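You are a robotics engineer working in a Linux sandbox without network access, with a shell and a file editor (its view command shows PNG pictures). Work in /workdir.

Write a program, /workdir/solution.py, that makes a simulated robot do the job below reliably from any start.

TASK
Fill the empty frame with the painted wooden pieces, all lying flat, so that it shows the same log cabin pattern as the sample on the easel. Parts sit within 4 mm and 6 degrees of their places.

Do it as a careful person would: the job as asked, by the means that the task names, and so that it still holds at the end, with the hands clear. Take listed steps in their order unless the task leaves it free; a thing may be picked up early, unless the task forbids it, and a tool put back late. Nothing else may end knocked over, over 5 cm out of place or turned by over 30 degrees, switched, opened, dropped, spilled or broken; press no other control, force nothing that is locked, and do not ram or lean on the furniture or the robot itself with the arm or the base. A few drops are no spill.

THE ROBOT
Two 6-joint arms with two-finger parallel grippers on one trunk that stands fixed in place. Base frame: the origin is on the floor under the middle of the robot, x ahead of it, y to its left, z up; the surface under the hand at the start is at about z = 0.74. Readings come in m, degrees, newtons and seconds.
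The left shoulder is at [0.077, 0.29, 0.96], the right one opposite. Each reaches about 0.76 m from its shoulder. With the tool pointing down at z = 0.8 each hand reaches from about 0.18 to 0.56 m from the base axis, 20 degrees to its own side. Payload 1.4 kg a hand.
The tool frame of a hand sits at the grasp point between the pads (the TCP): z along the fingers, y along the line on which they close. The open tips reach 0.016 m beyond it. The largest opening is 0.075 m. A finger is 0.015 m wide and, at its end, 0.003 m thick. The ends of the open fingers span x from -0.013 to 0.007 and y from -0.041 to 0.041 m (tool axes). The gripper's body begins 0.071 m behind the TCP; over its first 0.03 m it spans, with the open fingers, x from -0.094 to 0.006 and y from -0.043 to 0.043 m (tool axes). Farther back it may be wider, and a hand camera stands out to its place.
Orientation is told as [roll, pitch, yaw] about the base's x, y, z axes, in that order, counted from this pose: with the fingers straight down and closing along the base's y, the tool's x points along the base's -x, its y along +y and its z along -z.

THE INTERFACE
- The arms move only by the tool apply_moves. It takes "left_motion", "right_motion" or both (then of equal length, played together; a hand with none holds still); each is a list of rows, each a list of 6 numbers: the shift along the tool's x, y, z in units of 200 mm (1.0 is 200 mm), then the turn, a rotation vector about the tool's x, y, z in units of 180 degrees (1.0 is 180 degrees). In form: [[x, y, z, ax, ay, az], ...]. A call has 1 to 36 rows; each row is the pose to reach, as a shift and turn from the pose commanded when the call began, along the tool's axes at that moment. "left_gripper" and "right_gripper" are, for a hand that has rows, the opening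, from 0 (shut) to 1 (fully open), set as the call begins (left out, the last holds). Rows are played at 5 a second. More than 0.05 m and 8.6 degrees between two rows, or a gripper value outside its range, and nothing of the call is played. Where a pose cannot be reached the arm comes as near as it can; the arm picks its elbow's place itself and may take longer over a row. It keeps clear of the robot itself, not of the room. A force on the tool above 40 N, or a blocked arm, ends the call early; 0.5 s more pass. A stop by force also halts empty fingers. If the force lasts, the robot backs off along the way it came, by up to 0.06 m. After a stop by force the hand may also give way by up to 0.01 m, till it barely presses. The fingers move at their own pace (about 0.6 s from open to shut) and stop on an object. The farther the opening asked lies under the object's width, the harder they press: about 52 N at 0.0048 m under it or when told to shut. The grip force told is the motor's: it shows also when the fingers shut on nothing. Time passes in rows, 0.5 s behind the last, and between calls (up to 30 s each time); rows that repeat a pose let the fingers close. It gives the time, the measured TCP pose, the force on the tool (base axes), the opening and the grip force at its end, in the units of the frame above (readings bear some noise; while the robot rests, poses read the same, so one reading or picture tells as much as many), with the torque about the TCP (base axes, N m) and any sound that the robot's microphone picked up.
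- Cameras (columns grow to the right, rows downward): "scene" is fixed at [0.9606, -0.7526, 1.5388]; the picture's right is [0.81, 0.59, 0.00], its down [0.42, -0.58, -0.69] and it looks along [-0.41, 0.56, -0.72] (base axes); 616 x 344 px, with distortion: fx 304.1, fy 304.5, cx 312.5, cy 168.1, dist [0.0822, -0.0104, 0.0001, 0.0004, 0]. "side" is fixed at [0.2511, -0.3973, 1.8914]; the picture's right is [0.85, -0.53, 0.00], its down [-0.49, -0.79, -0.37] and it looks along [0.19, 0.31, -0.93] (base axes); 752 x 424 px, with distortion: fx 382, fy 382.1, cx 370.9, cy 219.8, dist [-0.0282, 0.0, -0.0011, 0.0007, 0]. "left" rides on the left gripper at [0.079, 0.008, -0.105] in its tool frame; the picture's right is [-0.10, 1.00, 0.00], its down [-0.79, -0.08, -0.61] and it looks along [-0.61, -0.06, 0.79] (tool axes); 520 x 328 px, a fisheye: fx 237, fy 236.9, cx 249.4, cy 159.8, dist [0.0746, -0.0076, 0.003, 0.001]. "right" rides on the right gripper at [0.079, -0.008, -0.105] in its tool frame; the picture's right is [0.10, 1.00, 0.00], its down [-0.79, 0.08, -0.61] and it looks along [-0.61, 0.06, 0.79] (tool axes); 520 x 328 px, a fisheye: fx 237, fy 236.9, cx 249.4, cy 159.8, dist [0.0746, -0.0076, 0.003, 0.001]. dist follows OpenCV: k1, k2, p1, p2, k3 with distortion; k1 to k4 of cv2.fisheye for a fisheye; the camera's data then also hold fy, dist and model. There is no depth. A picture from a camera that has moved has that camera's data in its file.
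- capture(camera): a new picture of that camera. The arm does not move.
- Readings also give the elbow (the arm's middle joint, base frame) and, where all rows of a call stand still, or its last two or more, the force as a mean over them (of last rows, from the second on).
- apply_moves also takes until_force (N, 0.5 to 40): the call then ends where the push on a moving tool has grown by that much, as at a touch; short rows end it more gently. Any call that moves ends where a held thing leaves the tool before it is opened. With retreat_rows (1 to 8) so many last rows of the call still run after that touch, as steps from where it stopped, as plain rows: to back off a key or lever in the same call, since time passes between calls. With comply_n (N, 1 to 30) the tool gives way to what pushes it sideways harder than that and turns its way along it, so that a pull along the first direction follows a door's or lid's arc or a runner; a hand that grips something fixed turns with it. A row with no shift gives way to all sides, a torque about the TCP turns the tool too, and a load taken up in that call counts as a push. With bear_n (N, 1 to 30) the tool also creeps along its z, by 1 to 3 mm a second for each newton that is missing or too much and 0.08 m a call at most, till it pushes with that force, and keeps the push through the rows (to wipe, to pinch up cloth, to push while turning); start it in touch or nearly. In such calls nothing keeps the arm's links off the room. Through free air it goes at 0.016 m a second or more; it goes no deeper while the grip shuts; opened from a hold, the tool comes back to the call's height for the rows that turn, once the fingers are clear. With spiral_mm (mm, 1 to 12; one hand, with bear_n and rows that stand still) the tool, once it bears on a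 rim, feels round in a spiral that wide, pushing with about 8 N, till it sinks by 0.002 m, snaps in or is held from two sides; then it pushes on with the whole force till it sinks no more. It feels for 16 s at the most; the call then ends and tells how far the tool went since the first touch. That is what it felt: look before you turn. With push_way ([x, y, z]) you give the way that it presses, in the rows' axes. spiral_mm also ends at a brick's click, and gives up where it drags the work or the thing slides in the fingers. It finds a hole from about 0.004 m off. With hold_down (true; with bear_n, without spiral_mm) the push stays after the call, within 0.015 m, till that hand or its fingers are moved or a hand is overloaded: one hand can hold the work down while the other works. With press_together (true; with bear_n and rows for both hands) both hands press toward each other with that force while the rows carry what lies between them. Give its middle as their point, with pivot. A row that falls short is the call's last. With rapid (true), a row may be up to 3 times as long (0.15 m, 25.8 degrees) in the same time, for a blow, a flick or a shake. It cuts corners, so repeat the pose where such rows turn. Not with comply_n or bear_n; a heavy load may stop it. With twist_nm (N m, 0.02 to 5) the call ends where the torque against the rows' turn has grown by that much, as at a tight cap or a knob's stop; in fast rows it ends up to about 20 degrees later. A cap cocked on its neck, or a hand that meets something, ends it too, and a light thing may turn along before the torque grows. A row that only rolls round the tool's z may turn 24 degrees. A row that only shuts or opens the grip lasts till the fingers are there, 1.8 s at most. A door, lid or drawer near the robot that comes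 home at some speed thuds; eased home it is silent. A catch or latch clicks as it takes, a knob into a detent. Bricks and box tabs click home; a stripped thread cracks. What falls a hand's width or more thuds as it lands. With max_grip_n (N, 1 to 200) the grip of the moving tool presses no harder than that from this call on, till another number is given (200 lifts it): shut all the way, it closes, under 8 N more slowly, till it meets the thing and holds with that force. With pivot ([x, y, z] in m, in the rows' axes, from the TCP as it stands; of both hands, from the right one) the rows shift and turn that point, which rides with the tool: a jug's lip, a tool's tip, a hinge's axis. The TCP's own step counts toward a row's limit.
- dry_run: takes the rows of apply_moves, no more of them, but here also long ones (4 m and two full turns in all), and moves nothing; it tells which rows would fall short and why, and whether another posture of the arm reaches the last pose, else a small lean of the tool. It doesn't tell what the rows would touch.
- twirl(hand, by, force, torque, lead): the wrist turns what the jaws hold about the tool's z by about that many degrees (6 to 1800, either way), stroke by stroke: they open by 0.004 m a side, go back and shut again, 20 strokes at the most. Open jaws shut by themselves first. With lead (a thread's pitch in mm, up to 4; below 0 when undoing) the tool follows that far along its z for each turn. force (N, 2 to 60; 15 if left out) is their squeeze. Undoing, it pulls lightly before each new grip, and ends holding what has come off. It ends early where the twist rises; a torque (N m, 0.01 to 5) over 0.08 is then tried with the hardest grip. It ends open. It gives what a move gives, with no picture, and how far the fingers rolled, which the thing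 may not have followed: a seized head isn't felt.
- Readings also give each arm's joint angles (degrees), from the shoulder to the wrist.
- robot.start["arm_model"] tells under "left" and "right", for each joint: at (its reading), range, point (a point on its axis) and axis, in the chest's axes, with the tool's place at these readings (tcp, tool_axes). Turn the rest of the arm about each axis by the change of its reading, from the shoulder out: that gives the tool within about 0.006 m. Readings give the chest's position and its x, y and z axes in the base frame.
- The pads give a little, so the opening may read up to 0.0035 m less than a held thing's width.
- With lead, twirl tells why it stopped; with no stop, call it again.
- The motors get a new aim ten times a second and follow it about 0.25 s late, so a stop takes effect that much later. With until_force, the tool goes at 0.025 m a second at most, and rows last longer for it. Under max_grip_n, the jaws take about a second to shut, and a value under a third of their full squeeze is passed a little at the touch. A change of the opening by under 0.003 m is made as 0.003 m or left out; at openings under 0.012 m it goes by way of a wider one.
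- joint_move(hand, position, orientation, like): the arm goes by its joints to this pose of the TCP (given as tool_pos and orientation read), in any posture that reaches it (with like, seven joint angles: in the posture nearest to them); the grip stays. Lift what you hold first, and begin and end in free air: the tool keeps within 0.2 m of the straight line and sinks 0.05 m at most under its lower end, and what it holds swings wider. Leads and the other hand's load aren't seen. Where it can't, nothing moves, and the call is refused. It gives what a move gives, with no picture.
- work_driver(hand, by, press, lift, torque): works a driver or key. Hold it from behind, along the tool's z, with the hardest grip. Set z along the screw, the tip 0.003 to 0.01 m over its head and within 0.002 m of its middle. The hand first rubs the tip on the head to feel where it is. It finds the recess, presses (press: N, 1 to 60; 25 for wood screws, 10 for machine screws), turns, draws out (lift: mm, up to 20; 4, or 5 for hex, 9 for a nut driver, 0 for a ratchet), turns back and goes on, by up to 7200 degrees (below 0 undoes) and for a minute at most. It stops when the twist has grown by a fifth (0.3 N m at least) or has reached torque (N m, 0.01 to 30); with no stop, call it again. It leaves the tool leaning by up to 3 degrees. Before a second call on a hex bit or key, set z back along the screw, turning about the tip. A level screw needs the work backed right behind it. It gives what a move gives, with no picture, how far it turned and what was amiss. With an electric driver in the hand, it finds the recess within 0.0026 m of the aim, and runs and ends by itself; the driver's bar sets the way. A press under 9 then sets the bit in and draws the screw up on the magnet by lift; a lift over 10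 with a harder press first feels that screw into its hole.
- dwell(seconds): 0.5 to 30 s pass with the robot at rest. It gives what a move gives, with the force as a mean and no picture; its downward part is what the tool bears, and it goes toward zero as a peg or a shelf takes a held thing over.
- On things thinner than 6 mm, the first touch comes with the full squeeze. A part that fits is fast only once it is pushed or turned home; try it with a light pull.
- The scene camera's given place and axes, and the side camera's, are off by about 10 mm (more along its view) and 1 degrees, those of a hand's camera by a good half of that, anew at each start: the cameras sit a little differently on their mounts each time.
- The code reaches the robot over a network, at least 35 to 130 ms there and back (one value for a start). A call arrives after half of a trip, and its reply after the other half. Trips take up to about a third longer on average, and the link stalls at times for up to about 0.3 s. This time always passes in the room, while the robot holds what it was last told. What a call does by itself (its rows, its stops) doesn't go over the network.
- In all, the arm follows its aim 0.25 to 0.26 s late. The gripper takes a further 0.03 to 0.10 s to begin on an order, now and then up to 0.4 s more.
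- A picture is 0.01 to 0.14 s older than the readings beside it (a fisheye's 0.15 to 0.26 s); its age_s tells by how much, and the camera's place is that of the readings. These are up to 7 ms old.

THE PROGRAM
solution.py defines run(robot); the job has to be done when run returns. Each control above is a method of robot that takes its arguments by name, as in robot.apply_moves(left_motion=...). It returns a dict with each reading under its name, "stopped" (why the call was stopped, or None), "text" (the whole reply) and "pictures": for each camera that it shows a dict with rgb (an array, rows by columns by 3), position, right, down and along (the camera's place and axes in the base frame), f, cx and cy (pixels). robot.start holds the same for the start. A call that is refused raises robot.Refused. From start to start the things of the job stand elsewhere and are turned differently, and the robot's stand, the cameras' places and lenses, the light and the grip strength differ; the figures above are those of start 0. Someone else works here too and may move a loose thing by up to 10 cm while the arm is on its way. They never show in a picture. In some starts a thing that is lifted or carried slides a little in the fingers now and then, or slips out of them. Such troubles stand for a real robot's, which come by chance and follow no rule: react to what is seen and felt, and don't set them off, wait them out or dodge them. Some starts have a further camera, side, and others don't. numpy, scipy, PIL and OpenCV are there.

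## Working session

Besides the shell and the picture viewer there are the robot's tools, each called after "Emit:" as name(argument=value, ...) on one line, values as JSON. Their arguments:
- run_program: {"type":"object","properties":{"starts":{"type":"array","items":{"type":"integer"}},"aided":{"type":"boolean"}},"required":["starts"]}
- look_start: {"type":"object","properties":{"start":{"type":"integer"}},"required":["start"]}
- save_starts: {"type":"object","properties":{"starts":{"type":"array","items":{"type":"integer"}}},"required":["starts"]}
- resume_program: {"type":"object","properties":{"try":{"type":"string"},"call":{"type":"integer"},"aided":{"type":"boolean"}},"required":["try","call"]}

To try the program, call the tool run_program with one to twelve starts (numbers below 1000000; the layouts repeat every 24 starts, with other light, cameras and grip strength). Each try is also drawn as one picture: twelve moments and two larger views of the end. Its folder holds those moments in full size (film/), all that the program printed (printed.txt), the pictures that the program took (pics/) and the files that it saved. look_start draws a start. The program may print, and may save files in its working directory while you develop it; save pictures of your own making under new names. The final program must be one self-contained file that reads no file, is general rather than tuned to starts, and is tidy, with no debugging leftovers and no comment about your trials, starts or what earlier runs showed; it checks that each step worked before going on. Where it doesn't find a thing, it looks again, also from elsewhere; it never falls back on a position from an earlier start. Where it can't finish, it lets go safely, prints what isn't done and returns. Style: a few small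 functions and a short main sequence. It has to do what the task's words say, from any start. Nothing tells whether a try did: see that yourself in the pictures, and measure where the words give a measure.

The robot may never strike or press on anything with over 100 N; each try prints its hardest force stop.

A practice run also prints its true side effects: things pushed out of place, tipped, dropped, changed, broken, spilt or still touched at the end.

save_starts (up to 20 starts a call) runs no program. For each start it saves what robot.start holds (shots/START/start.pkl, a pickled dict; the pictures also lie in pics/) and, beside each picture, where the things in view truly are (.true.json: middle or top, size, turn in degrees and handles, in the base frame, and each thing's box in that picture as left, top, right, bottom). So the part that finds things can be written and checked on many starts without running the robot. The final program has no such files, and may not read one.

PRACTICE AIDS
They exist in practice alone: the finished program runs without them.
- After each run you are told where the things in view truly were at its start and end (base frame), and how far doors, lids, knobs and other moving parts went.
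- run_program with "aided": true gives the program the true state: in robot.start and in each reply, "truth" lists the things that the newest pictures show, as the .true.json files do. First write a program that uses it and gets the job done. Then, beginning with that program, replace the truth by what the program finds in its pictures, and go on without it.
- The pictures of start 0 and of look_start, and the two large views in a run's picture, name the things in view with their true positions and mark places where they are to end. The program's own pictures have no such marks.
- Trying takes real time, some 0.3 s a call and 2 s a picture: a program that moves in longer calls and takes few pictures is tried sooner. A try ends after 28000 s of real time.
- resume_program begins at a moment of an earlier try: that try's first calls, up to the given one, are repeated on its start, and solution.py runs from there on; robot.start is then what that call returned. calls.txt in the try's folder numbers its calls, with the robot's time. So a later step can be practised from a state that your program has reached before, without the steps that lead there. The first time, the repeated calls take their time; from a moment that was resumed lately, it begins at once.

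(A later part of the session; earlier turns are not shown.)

```bash
cd /workdir; ./ev.sh 026
```

```text
026_start0 l35 pin108: Pr(-20,-21,20) S {STOP stopped in row 4 (right hand): the held thing left the tool; the commanded pose is no}? find@38 Pl(-40,0,55) R Pr(0,0,9) S. | l88 whi36: Pr(-10,0,11)!89 Pr(-20,0,4)!90 Pr(-10,0,11) S[4,3;0,0]>[4,3;-0,-0] nr0x+11. | l108 whi54: Pr(-20,0,22) S[-2,-2;4,4]>[-0,-0;4,4] nr0y+12.>[-1,-1;1,2] | l137 blu90: Pl(20,0,-42) R Pr(0,0,0) S[5,4;2,2] nr0x+12[4,3;0,0]f0.5>[5,4;19,19] nr0x+12[2,2;19,19] nr0y+27.>[2,2;-2,-2] | l158 pin126: Pr(-20,0,22) S? S? R Pr(0,0,-0) S. | l181 cre162: Pr(-10,0,11) S? FRAME@185 S? FRAME@187 R Pr(0,0,9) S? FRAME@194 S[5,5;3,3] nr0x+12[2,2;3,3]>[3,3;3,3] nr0x+11[2,2;2,3] | l207 tea162: Pr(50,0,-59) R Pr(0,0,-9) S? FRAME@217 S? FRAME@219 R Pr(0,0,-9) S? FRAME@226 S? FRAME@228 R shover0y+25? Pr(0,0,-9) S? FRAME@238 S? FRAME@240 R Pr(0,0,-9) S? FRAME@247 S? FRAME@249 R Pr(0,0,-9) S? FRAME@256 S? FRAME@258 R shover0y+24? Pr(0,0,-9) S? FRAME@268 S? FRAME@270 R Pr(0,0,-9) S? FRAME@277 S? FRAME@279 R Pr(0,0,-9) S? FRAME@286 S? FRAME@288 R shover0y+24? Pr(0,0,-9) S? FRAME@298 S? FRAME@300 R Pr | audit ['teal162'] | l436 tea162: Pr(0,0,-9) S? FRAME@440 S? FRAME@442 R Pr(0,0,-9) S? FRAME@449 S? FRAME@451 R Pr(0,0,-9) S? FRAME@458 S? FRAME@460 R shover0y+24? Pr(0,0,-9) S? FRAME@470 S? FRAME@472 R Pr(0,0,-9) S? FRAME@479 S? FRAME@482 R Pr(0,0,-9) S? FRAME@489 S? FRAME@491 R shover0y+25? Pr(0,0,-9) S? FRAME@501 S? FRAME@503 R Pr(0,0,-9) S? FRAME@510 S? FRAME@512 R Pr(0,0,-9) S? FRAME@519 S? FRAME@521 R shovel0y+24? Pr(0,0,-9) S? FRA | audit ['purple144', 'teal162'] | l670 pur144:>[1,1;1,1 z4,5 r0] shover0x+45? | l678 tea162: Pr(0,0,-9) S? FRAME@682 S? FRAME@684 R Pr(0,0,-9) S? FRAME@691 S? FRAME@693 R Pr(0,0,-9) S? FRAME@700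 S? FRAME@702 R shover0y+18? Pr(0,0,-9) S? FRAME@712 S? FRAME@714 R Pr(0,0,-9) S? FRAME@721 S? FRAME@723 R Pr(0,0,-9) S? FRAME@730 S? FRAME@732 R shover0x-18? Pr(0,0,-9) S? FRAME@742 S? FRAME@744 R Pr(0,0,-9) S? FRAME@751 S? FRAME@753 R Pr(0,0,-9) S? FRAME@760 S? FRAME@762 R shover0x-18? Pr(0,0,-9) S? FRA | audit ['blue108', 'teal162'] {end t 3774.9 cpu 332}
026_start1 l0 tea180: Pl(0,-22,-28) R Pr(-10,0,38)!6 Pr(20,0,-31)!8 shover12y+51? find@9 Pr(10,0,-38)!19 Pr(10,-22,26)!20 Pr(10,0,-38)!21 shover44x-56? Pr(20,-21,-32) S[1,1;2,-1 z5,-2 r1]>[3,3;1,-2 z7,-4 r-3] nr5x+16[-5,-4;-1,-14] Pr(10,0,-83)!35 Pr(20,0,-22)!37 find@37 Pr(10,0,-38)!47>[5,5;2,-0] nr0x+13[6,6;0,-1 z-3,8 r0]>[12,12;1,-0] nr0x+21[-5,-5;0,-1 z0,6 r3]>[-4,-4;2,-0 z6,5 r2] nr34x-13[-5,-5;2,-4 z1,6 r3]>[-4,-4;1,-1] nr | audit ['teal180', 'cream144', 'purple144', 'pink108', 'blue108', 'yellow72', 'green72', 'white36', 'red36', 'white54', 'green54', 'yellow90', 'blue90', 'pink126', 'purple126', 'cream162', 'teal162'] | l139 tea180: Pr(10,0,-38) S? S[3,3;2,-1]>[7,7;3,0 z17,18 r-5] Pr(10,0,-38) S? S? R Pr(10,0,-38)!160 Pr(20,0,14)!161>[13,13;3,0] nr0x+21[-9,-9;1,-0 z-4,7 r0] shover31x-45?>[-5,-5;1,-1] nr0y+9[-6,-6;0,1] Pr(10,22,-30)!172 Pr(10,0,-38) S? S? R Pr(10,0,-38) S[2,2;3,-0 z6,1 r1]>? find@189 Pr(10,0,-38)!192>[-6,-6;0,0] shover24y+60? find@199 Pr(10,0,-38) S? FRAME@211 S? R Pr(10,0,-38) S[1,1;0,-3 z21,21 r-2] Pr(10,0,-38)!223 | audit ['teal180', 'cream144', 'purple144', 'pink108', 'blue108', 'yellow72', 'green72', 'white36', 'red36', 'white54', 'green54', 'yellow90', 'blue90', 'pink126', 'purple126', 'cream162', 'teal162'] | l274 tea180: find@274 Pr(10,0,-47)!295 Pr(10,0,-38) S? Pr(10,0,-47) S? shover42x-60? Pr(20,0,-22)!310 Pr(20,0,-22) S? S? R Pr(10,0,-38) {STOP stopped in row 5 (right hand): the held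 thing left the tool; the commanded pose is no}!321 find@321 shover0y+21? Pr(10,0,-38) S? S[0,1;1,3 z3,15 r-0] Pr(20,0,-22) S? S? R Pr(10,0,-29) S? R Pr(10,0,-38)!352 shover24y+60? Pl(20,-11,51) R Pl(20,0,-49)!361 Pr(10,0,-47) S? FRAME@365 | l426 cre144: Pl(-30,0,69) S60[62,62;2,2] nr12x+45[24,25;4,4] nr24x+32[0,0;4,4]>[-0,-0;4,4] nr24y+12. | l450 pin108: Pr(10,0,-2) S60[56,56;2,2] nr12x+45? nr0x+45[57,57;3,3] nr12x+45[17,19;2,2] nr24x+27. | l472 yel72: Pr(10,0,-29) S50[48,48;4,4 z4,1 r1] nr13x+45[60,60;15,15] nr12x+45[47,48;3,3] nr12x+45[10,11;2,2]>[9,10;1,1] nr12x+19. | l495 whi36: Pr(0,0,9) {STOP stopped in row 5 (right hand): the held thing left the tool; the commanded pose is no}!497 find@497 Pr(0,0,9) S30[30,31;-1,-1] nr12x+38. | l545 blu90: Pr(0,0,0) S[4,3;1,2 z4,-0 r1]>[4,3;1,1] nr0x+11. | l574 cre162: Pr(10,0,-20) S[4,4;0,1]>[5,5;0,1] nr0x+13[4,4;0,2]>[4,4;0,1] nr0x+12[3,3;1,1]>[2,2;1,1] | l589 tea162: Pl(-20,0,49) S? FRAME@593 R Pr(0,0,-9) S? FRAME@600 S? FRAME@602 R Pr(0,0,-9) S? FRAME@609 S? FRAME@611 R shover0y+23? Pr(0,0,-9) S? FRAME@621 S? FRAME@623 R Pr(0,0,-9) S? FRAME@630 S? FRAME@632 R Pr(0,0,-9) S? FRAME@639 S? FRAME@642 R shover0y+23? Pr(0,0,-9) S? FRAME@653 S? FRAME@656 R Pr(0,0,-9) S? FRAME@663 S? FRAME@666 R Pr(0,0,-9) S? FRAME@673 S? FRAME@675 R shover0x-20? Pr(0,0,-9) S? FRAME@685 S? F | audit ['teal162'] {end t 3895.8 cpu 294}
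026_start15 l7 cre144: Pr(50,-8,-74)!8 Pr(0,0,0)!9 Pr(50,-8,-74)!10 shover52x-59? find@14 Pr(40,0,-51) R Pr(0,0,0) S. | l34 pin108: Pr(10,0,-20)!35 Pr(10,0,-20)!36 Pr(10,0,-20)!38 shover0x+48? find@39 Pr(10,0,-20)!41 Pr(10,0,-20)!42 Pr(10,0,-20)!44 shover0x+48? find@45 Pr(10,0,-20)!47 Pr(10,0,-20)!48 Pr(10,0,-20)!49 shover0x+48? find@50 Pr(10,0,-20)!52 Pr(10,0,-20)!53 Pr(10,0,-20)!54 shover0x+48? find@55 Pr(10,0,-20)!57 Pr(10,0,-20)!58 Pr(10,0,-20)!59 shover0x+48? find@60 Pr(10,0,-20)!62 Pr(10,0,-20)!63 Pr(10,0,-20)!64 shover0x+48? fi | audit ['pink108', 'blue108', 'yellow72', 'green72', 'white36', 'red36', 'white54', 'green54', 'yellow90', 'blue90', 'pink126', 'purple126', 'cream162', 'teal162'] | l77 pin108: Pr(10,0,-20)!78 Pr(10,0,-20)!79 Pr(10,0,-20)!80 shover0x+48? find@81 Pr(10,0,-20)!83 Pr(10,0,-20)!84 Pr(10,0,-20)!85 shover0x+48? find@86 Pr(10,0,-20)!88 Pr(10,0,-20)!89 Pr(10,0,-20)!90 shover0x+48? find@91 Pr(10,0,-20)!93 Pr(10,0,-20)!94 Pr(10,0,-20)!95 shover0x+48? find@96 Pr(10,0,-20)!98 Pr(10,0,-20)!99 Pr(10,0,-20)!101 shover0x+48? find@102 Pr(10,0,-20)!104 Pr(10,0,-20)!105 Pr(10,0,-20)!106 shover0x+4 | audit ['pink108', 'blue108', 'yellow72', 'green72', 'white36', 'red36', 'white54', 'green54', 'yellow90', 'blue90', 'pink126', 'purple126', 'cream162', 'teal162'] | l119 pin108: Pr(10,0,-20)!120 Pr(10,0,-20)!121 Pr(10,0,-20)!122 shover0x+49? find@123 Pr(10,0,-20)!125 Pr(10,0,-20)!126 Pr(10,0,-20)!127 shover0x+49? find@128 Pr(10,0,-20)!130 Pr(10,0,-20)!131 Pr(10,0,-20)!132 shover0x+48? find@133 Pr(10,0,-20)!135 Pr(10,0,-20)!136 Pr(10,0,-20)!137 shover0x+48? find@138 Pr(10,0,-20)!140 Pr(10,0,-20)!141 Pr(10,0,-20)!142 shover0x+48? find@143 Pr(10,0,-20)!145 Pr(10,0,-20)!146 Pr(10,0, | audit ['pink108', 'blue108', 'yellow72', 'green72', 'white36', 'red36', 'white54',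 'green54', 'yellow90', 'blue90', 'pink126', 'purple126', 'cream162', 'teal162'] {end t 854.0 cpu 56}
026_start21 l7 cre144: Pl(0,0,0) R Pr(0,0,-18) S[-0,-0;0,0 z6,1 r0]>. | l26 pin108: Pr(0,0,0) S[-0,-0;0,0 z5,0 r2]>. | l94 blu90: Pl(20,0,-40)!95 Pl(-30,0,24)!96 Pl(-20,0,31)!97 find@97 shovel52x-65? Pl(-20,0,31) S. | l123 cre162: Pr(0,0,-9) S[3,3;1,1]>[4,4;2,1] nr0x+11.>[4,4;2,1] nr0x+12.>[3,3;2,1] nr0x+12.>[3,3;2,1] | l148 tea162: Pr(-10,-12,27) S[4,2;-1,-1 z5,4 r-15]>[4,2;0,0 z8,6 r-19] nr19x+14. | audit ['teal162'] | l165 tea162:>[1,0;0,0 z5,6 r-13] nr13x+10[2,1;0,0 z4,6 r-16]>[0,0;0,0 z6,7 r-8] nr8y+8[2,2;-1,-1 z5,5 r-18]>[1,1;-0,-0 z6,6 r-17] nr17x+12[1,1;-1,-1 z3,5 r-12]>[1,1;0,0 z6,5 r-11] nr11x+12. | audit [] {end t 928.4 cpu 74}
026_start4 l0 tea180: Pr(0,0,27) S? S[-8,-8;10,8 z3,8 r1] Pr(-10,0,20)!8 find@8 Pr(20,0,41) S[2,2;-1,-0 z4,1 r0]>. | l17 cre144: Pl(0,0,0) R Pr(-10,0,2) S[-0,0;0,1 z1,4 r1]>. | l29 pur144: Pr(-20,0,22) S[1,1;4,2]>[1,1;5,3] nr0y+12.>[1,1;1,3] nr12y+10. | l51 blu108: Pr(0,0,18) S[-1,-1;1,1 z5,-1 r-1]>. | l67 gre72: Pl(0,0,0) R Pr(0,0,-9) S.>[-1,-1;2,2] nr0y+10. | l134 pin126: Pr(-30,0,33) S[1,1;4,4] nr0y+12[2,2;3,2 z7,1 r-3]>[0,0;2,2] | l145 pur126: Pl(-30,0,33) S[-1,-1;3,3 z4,-2 r-0]>. | l154 cre162: Pr(-10,0,38) S[6,6;1,1] nr0x+14[3,3;0,1]>[4,4;1,1] nr0x+12[3,3;1,2]>[4,4;1,1] nr0x+12.>[3,3;1,1] | audit [] {end t 889.0 cpu 67}
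026_start6 l0 tea180: Pl(-20,0,31) S[2,2;-1,-0 z4,2 r2]>. | l7 cre144: shovel52x-65? Pl(-10,-12,67) R Pr(-20,0,4) S60[58,59;4,4] nr24x+45[19,23;3,3] nr34x+30[-1,1;3,3]>[-0,-0;4,4] nr34y+12. | l32 pur144: Pr(-50,0,53) R Pl(20,0,-40) S.>? find@45 | l47 pin108: Pr(-40,0,39) R Pr(-20,0,22) S40[40,40;3,3] nr24x+45[0,4;2,2]>[1,4;2,2] nr34x+11. | l88 gre72: Pl(30,0,-24)!89 find@89 Pl(40,0,-37) R Pr(-20,0,22) S. | l134 gre54: Pl(0,0,0)!135 Pl(0,0,0) R Pr(-10,0,20) S. | l147 yel90: shover52x-64? shover42x-64? Pr(-10,-22,40) R shover0x-25? Pr(10,0,-29) S. | l187 cre162: Pr(10,0,-20) S[3,3;1,2]>[3,3;1,1] nr0x+11.>[2,2;1,2] | audit [] {end t 1145.6 cpu 66}
```

```bash
cd /workdir && wc -l src/*.py && cat src/a_base.py src/b_things.py src/c_view.py
```

```text
  126 src/a_base.py
   99 src/b_things.py
  120 src/c_view.py
  136 src/d_arm.py
  268 src/e_world.py
  216 src/f_survey.py
  245 src/g_plan.py
  362 src/h_act.py
 1572 total
"""Lay the painted pieces into the frame as a log cabin pattern.

The hand cameras calibrate the arms and keep track of the frame and the pieces.
The frame is filled from its far left corner: each piece is held by its upper
half, slid against its neighbours, let go, checked and corrected if need be.
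"""
import time

import cv2
import numpy as np
from scipy.optimize import linear_sum_assignment
from scipy.spatial.transform import Rotation

MM, DEG = 0.001, np.pi / 180
X, Y, Z = np.eye(3)

# ---------------------------------------------------------------- geometry

DOWN = np.diag([-1.0, 1.0, -1.0])
UPPER_ARM, FOREARM, ELBOW_BEND, WRIST, SHOULDER = 0.264, 0.2522, 0.24016, 0.0744, 0.02
WRIST_TO_TCP = np.array([0.044, 0.0, 0.1659])
JOINT_LOW = np.array([-100, -80, 32, -84, -84, -114]) * DEG
JOINT_HIGH = np.array([100, 114, 150, 84, 84, 114]) * DEG


def rot(axis, angle):
    """Rotation matrices about one coordinate axis."""
    angle = np.asarray(angle, float)
    i, j = (axis + 1) % 3, (axis + 2) % 3
    R = np.zeros(angle.shape + (3, 3))
    R[..., axis, axis] = 1
    R[..., i, i] = R[..., j, j] = np.cos(angle)
    R[..., j, i] = np.sin(angle)
    R[..., i, j] = -R[..., j, i]
    return R


def euler(angles):
    return rot(2, angles[..., 2]) @ rot(1, angles[..., 1]) @ rot(0, angles[..., 0])


def angles_of(R):
    return Rotation.from_matrix(R).as_euler("xyz")


def apply(R, v):
    return np.einsum("...ij,...j->...i", R, v)


def unapply(R, v):
    return np.einsum("...ji,...j->...i", R, v)


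def chain(*poses):
    """Compose poses, each a pair of axes and position told in the axes of the one before."""
    R, p = poses[0]
    for turn, shift in poses[1:]:
        R, p = R @ turn, p + apply(R, shift)
    return R, p


def invert(pose):
    return np.swapaxes(pose[0], -1, -2), -unapply(*pose)


def shifted(pose, shift):
    return pose[0], pose[1] + shift


def norm(v):
    return np.sqrt((v * v).sum(-1))


def box_distance(points, half):
    """Distance of points from a box about the origin; negative inside it."""
    gaps = abs(points) - half
    return norm(np.maximum(gaps, 0)) + np.minimum(gaps.max(-1), 0)


def carried(poses, points):
    """Points given in the axes of a pose, for each of the poses."""
    return poses[1][..., None, :] + points @ np.swapaxes(poses[0], -1, -2)


def pick_of(poses, index):
    return poses[0][index], poses[1][index]


def wrap(angle, period=2 * np.pi):
    return (angle + period / 2) % period - period / 2


def grid(*axes):
    """All combinations of the given values, one to a row."""
    return np.stack(np.meshgrid(*axes, indexing="ij"), -1).reshape(-1, len(axes)).astype(float)


def forward(q):
    """Tool pose of an ideal arm, seen from its base."""
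    upper = q[..., 1]
    fore = upper + q[..., 2] - ELBOW_BEND
    pitch = upper + q[..., 2] + q[..., 3]
    out = SHOULDER + UPPER_ARM * np.sin(upper) + FOREARM * np.sin(fore) + WRIST * np.sin(pitch)
    up = UPPER_ARM * np.cos(upper) + FOREARM * np.cos(fore) + WRIST * np.cos(pitch)
    R = rot(2, q[..., 0]) @ rot(1, pitch) @ rot(0, q[..., 4]) @ rot(2, q[..., 5])
    wrist = np.stack([out * np.cos(q[..., 0]), out * np.sin(q[..., 0]), up], -1)
    return R, wrist + R @ WRIST_TO_TCP


def inverse(R, p, straightest=1.0):
    """Joint angles of an ideal arm; out of reach, its elbow is as straight as allowed."""
    wrist = p - R @ WRIST_TO_TCP
    swing = np.arctan2(wrist[..., 1], wrist[..., 0])
    M = rot(2, -swing) @ R
    pitch = np.arctan2(M[..., 0, 2], M[..., 2, 2]) % (2 * np.pi)
    out = norm(wrist[..., :2]) - SHOULDER - WRIST * np.sin(pitch)
    up = wrist[..., 2] - WRIST * np.cos(pitch)
    cosine = (out**2 + up**2 - UPPER_ARM**2 - FOREARM**2) / (2 * UPPER_ARM * FOREARM)
    bend = np.arccos(np.clip(cosine, -1, straightest))
    upper = np.arctan2(out, up) - np.arctan2(FOREARM * np.sin(bend), UPPER_ARM + FOREARM * np.cos(bend))
    elbow = bend + ELBOW_BEND
    lean = -np.arcsin(np.clip(M[..., 1, 2], -1, 1))
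    roll = np.arctan2(M[..., 1, 0], M[..., 1, 1])
    return np.stack([swing, upper, elbow, pitch - upper - elbow, lean, roll], -1)


# ---------------------------------------------------------------- the things

TABLE = 0.74
STRIP = 18 * MM
FRAME_OUT, FRAME_IN, FRAME_HEIGHT, FRAME_FLOOR = 103 * MM, 91 * MM, 14 * MM, 6 * MM
FLOOR = FRAME_FLOOR - FRAME_HEIGHT / 2
COLOURS = ["red", "white", "green", "yellow", "blue", "pink", "purple", "cream", "teal"]
RED, WHITE, CREAM, DARK, OTHER, HIDDEN = 0, 1, 7, 9, 10, 11
SIGNS = grid(*[[-1, 1]] * 3)


def face_edges(half, offset=0.0):
    """Samples along the edges of a box: point, along, outward, face normal, (share, room, depth)."""
    rows = []
    for face, side, along in [(0, 1, 2), (0, 2, 1), (1, 0, 2), (1, 2, 0), (2, 0, 1), (2, 1, 0)]:
        count = max(3, round(half[along] / (4.5 * MM)))
        for up, out in grid([-1, 1], [-1, 1]):
            normal, outward, tangent = up * np.eye(3)[face], out * np.eye(3)[side], np.eye(3)[along]
            for step in (2 * np.arange(count) + 1) / count - 1:
                point = offset + (normal + outward + step * tangent) * half
                rows.append([point, tangent, outward, normal, [count**-0.5, min(half[side], 6 * MM), 2 * half[face]]])
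    return np.array(rows)


class Body:
    """A rigid thing whose pose is tracked in the room, in the frame or in a hand."""

    def __init__(self, colour, size, slot=None):
        self.colour, self.half, self.slot = colour, np.array(size) / 2, slot
        self.paint = WHITE if colour == CREAM else colour
        self.parent, self.known, self.seen, self.play, self.fit, self.shown = None, False, False, None, 0.0, 0.0
        self.flips = rot(2, np.arange(0, 360, 90 if size[0] == size[1] else 180) * DEG)
        self.boxes = [(np.zeros(3), self.half)]
        self.edges = face_edges(self.half)

    def __str__(self):
        return f"{COLOURS[self.colour]} piece of {2 * self.half[0] / MM:.0f} mm"


def make_frame():
    frame = Body(DARK, [2 * FRAME_OUT, 2 * FRAME_OUT, FRAME_HEIGHT])
    middle, thick = (FRAME_OUT + FRAME_IN) / 2, (FRAME_OUT - FRAME_IN) / 2
    frame.boxes = [(side * middle * axis, frame.half - (FRAME_OUT - thick) * axis)
                   for axis in (X, Y) for side in (-1, 1)]
    inner = face_edges(np.array([FRAME_IN, FRAME_IN, FRAME_HEIGHT / 2]))
    inner = inner[inner[:, 3, 2] > 0]
    inner[:, 2] *= -1
    inner[:, 4, 2] -= FRAME_FLOOR
    frame.edges = np.concatenate([frame.edges, inner])
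    return frame


def make_pieces():
    """The log cabin: strips wind clockwise round the square; x is the sample's top, y its left."""
    pieces = [Body(RED, [2 * STRIP, 2 * STRIP, STRIP], (np.zeros(2), 0))]
    low, high = np.full(2, -STRIP), np.full(2, STRIP)
    for n in range(16):
        across, side = [(0, 1), (1, -1), (0, -1), (1, 1)][n % 4]
        centre, rim = (low + high) / 2, high if side > 0 else low
        centre[across] = rim[across] + side * STRIP / 2
        pieces.append(Body(1 + n // 2, [(high - low)[1 - across], STRIP, STRIP], (centre, 1 - across)))
        rim[across] += side * STRIP
    return pieces


def slot_half(piece):
    return piece.half[[piece.slot[1], 1 - piece.slot[1]]]


# Sections of a finger from its tip up: z, x of its back and front, y of its inner and outer face.
FINGER = np.array([[16, -5, 4, 0, 3], [8, -13, 7, 0, 4], [-11, -31, 7, 0, 7], [-52, -68, 7, 2, 22], [-66, -75, 7, 3, 24]]) * MM
PALM = np.array([-43, 0, -103]) * MM, np.array([52, 45, 33]) * MM
CAMERA_BOX = np.array([88, 0, -122]) * MM, np.array([12, 22, 13]) * MM
STAND = np.array([0.03, 0, 0.815]), np.array([0.13, 0.42, 0.035])


def finger_sections(opening):
    """Corners of both fingers in tool axes, by finger, section and corner."""
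    return np.array([[[[x, side * (opening / 2 + y), z] for x in (back, front) for y in (inner, outer)]
                      for z, back, front, inner, outer in FINGER] for side in (-1, 1)])


def wireframe(corners, steps):
    """Points on all lines between the given corners."""
    share = np.linspace(0, 1, steps)[:, None, None]
    first, second = np.triu_indices(len(corners), 1)
    return (corners[first] * share + corners[second] * (1 - share)).reshape(-1, 3)


def finger_points(opening):
    return np.concatenate([np.linspace(finger[n], finger[n + 1], steps, endpoint=False).reshape(-1, 3)
                           for finger in finger_sections(opening) for n, steps in enumerate((3, 6, 5))])


def body_points():
    lattice = grid(*[np.linspace(-1, 1, 4)] * 3)
    return np.concatenate([centre + lattice[abs(lattice).max(1) == 1] * half for centre, half in (PALM, CAMERA_BOX)])


# ---------------------------------------------------------------- pictures

HUES = {"red": (-12, 10), "green": (84, 156), "teal": (164, 204), "blue": (208, 242),
        "purple": (248, 290), "pink": (292, 346), "yellow": (40, 72)}


class View:
    """One fisheye picture from a hand, with the arm's readings at that moment."""

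    def __init__(self, picture, arm):
        self.arm, self.q, self.opening = arm, arm.joints_in(picture), arm.opening
        self.rgb = np.ascontiguousarray(picture["rgb"], np.uint8)
        self.size = np.array(self.rgb.shape[1::-1])
        self.focal = np.array([picture["f"], picture["fy"]])
        self.centre = np.array([picture["cx"], picture["cy"]])
        self.lens = np.r_[picture["dist"][::-1], 1]
        self.labels = None

    def pixels(self, points):
        """Where points given in camera axes appear."""
        off_axis = norm(points[..., :2]) + 1e-12
        angle = np.minimum(np.arctan2(off_axis, points[..., 2]), 1.5)
        scale = angle * np.polyval(self.lens, angle**2) / off_axis
        return points[..., :2] * scale[..., None] * self.focal + self.centre

    def project(self, points):
        R, p = self.arm.camera(self.q)
        return self.pixels((points - p) @ R)

    def on_plane(self, pixels, height, error=None):
        """Where the rays through these pixels meet a level plane."""
        flat = (pixels - self.centre) / self.focal
        angle = radius = norm(flat) + 1e-12
        for _ in range(5):
            angle = radius / np.polyval(self.lens, angle**2)
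        R, p = self.arm.camera(self.q, error)
        rays = np.c_[flat * (np.sin(angle) / radius)[:, None], np.cos(angle)] @ np.swapaxes(R, -1, -2)
        return p[..., None, :] + rays * (height - p[..., None, 2:]) / np.minimum(rays[..., 2:], -1e-3)

    def hide(self, labels, corners, rim=1):
        """Mark as hidden what the convex body with these corners covers."""
        pixels = self.project(wireframe(corners, 7))
        pixels = pixels[norm(pixels - self.centre) < 1.55 * self.focal[0]]
        if len(pixels):
            hull = cv2.convexHull(pixels.round().astype(np.int32))
            cv2.fillConvexPoly(labels, hull, HIDDEN)
            cv2.polylines(labels, [hull], True, HIDDEN, rim)

    def label(self):
        """Sort the pixels by paint; those covered by the hand count as hidden."""
        smooth = cv2.GaussianBlur(self.rgb.astype(np.float32), (0, 0), 0.7)
        hue, saturation, value = cv2.split(cv2.cvtColor(smooth * self.arm.balance, cv2.COLOR_RGB2HSV))
        tone = {name: (hue - low) % 360 < high - low for name, (low, high) in HUES.items()}
        tone["white"] = tone["cream"] = (value > 0.8) & (saturation < np.interp(hue, [25, 35, 48, 72, 85], [0.1, 0.2, 0.3, 0.3, 0.1]))
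        tone["pink"] &= (saturation > 0.12) & (saturation < 0.62) & (value > 0.6)
        for name, least in (("red", 0.65), ("yellow", 0.4), ("green", 0.3), ("teal", 0.38), ("blue", 0.45), ("purple", 0.35)):
            tone[name] &= (saturation > least) & (value > 0.12)
        dark = (value < 0.7) & ((hue < 22) | (hue > 180) | (saturation < 0.3))
        self.labels = np.select([tone[name] for name in COLOURS] + [dark], list(range(10)), OTHER).astype(np.uint8)
        R, p = self.arm.tool(self.q)
        parts = [finger[i:i + 2].reshape(-1, 3) for finger in finger_sections(self.opening) for i in range(4)]
        for corners in parts + [PALM[0] + SIGNS * (PALM[1] + 4 * MM)]:
            self.hide(self.labels, p + corners @ R.T, 6)
        rows, columns = np.indices(self.labels.shape)
        self.labels[np.hypot(columns - self.centre[0], rows - self.centre[1]) > 1.16 * self.focal[0]] = HIDDEN
        self.labels[:2] = self.labels[-2:] = self.labels[:, :2] = self.labels[:, -2:] = HIDDEN

    def at(self, pixels, image=None):
        index = np.clip(pixels + 0.5, 0, self.size - 1).astype(int)
        return (self.labels if image is None else image)[index[..., 1], index[..., 0]]

    def patches(self, paint, labels=None):
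        """The pixels of every patch of this paint that is wholly in sight."""
        near_hidden = cv2.dilate(np.uint8(self.labels == HIDDEN), np.ones((3, 3))) > 0
        count, patches, stats, _ = cv2.connectedComponentsWithStats(np.uint8((self.labels if labels is None else labels) == paint))
        return [np.argwhere(patches == n)[:, ::-1] for n in range(1, count)
                if stats[n, 4] > 80 and not near_hidden[patches == n].any()]

    def find_edges(self, pixels, inner, normal, reach):
        """Search across each expected edge for the step that leaves the face's colour."""
        image, taps = self.rgb.astype(np.float32), np.array([[-1], [0], [1]])
        tangent = (normal[:, ::-1] * [1, -1])[:, None, None]

        def sample(centres):
            spots = (centres[:, :, None] + taps * tangent).reshape(len(pixels), -1, 2).astype(np.float32)
            return cv2.remap(image, spots, None, cv2.INTER_LINEAR).reshape(len(pixels), -1, 3, 3).mean(2)

        steps = np.arange(-reach - 2, reach + 2.1, 0.5)
        profile = sample(pixels[:, None] + steps[:, None] * normal[:, None])
        slope = norm(profile[:, 5:-3] - profile[:, 3:-5])
        jump = norm(profile[:, 7:-1] - profile[:, 1:-7])
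        foreign = norm(profile[:, 1:-7] - sample(inner[:, None]))
        score = (slope * np.exp(-(foreign / (0.5 * jump + 5)) ** 2))[:, 1:-1]
        score *= (slope[:, 1:-1] >= slope[:, 2:]) & (slope[:, 1:-1] >= slope[:, :-2])
        best, rows = score.argmax(1), np.arange(len(pixels))
        before, peak, after = (slope[rows, best + k] for k in range(3))
        shift = steps[best + 5] + 0.25 * np.clip((before - after) / (before - 2 * peak + after - 1e-6), -1, 1)
        return pixels + shift[:, None] * normal, score[rows, best]


def fingertip_pixels(views):
    """The open fingers are the part of the picture that never shows the table's colour."""
    warmth = [cv2.GaussianBlur(view.rgb[..., 0].astype(np.float32) - view.rgb[..., 2], (0, 0), 0.7) for view in views]
    warmth = np.percentile(warmth, 80, axis=0)
    grey = np.uint8(warmth < 0.4 * np.percentile(warmth[:100], 80))
    patches = cv2.connectedComponents(grey)[1]
    hand = np.argwhere(patches == patches[-15, patches.shape[1] // 2])[:, ::-1]
    R, p = views[0].arm.mount()
    tips = []
    for expected in views[0].pixels((fingertips(views[0].opening) - p) @ R):
        finger = hand[abs(hand[:, 0] - expected[0]) < 55]
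        top = finger[:, 1].min()
        tips.append([finger[finger[:, 1] <= top + 2, 0].mean(), top])
    return np.array(tips)


def fingertips(opening):
    return np.array([[FINGER[0, 2], side * (opening / 2 + 1.2 * MM), FINGER[0, 0]] for side in (-1, 1)])
```

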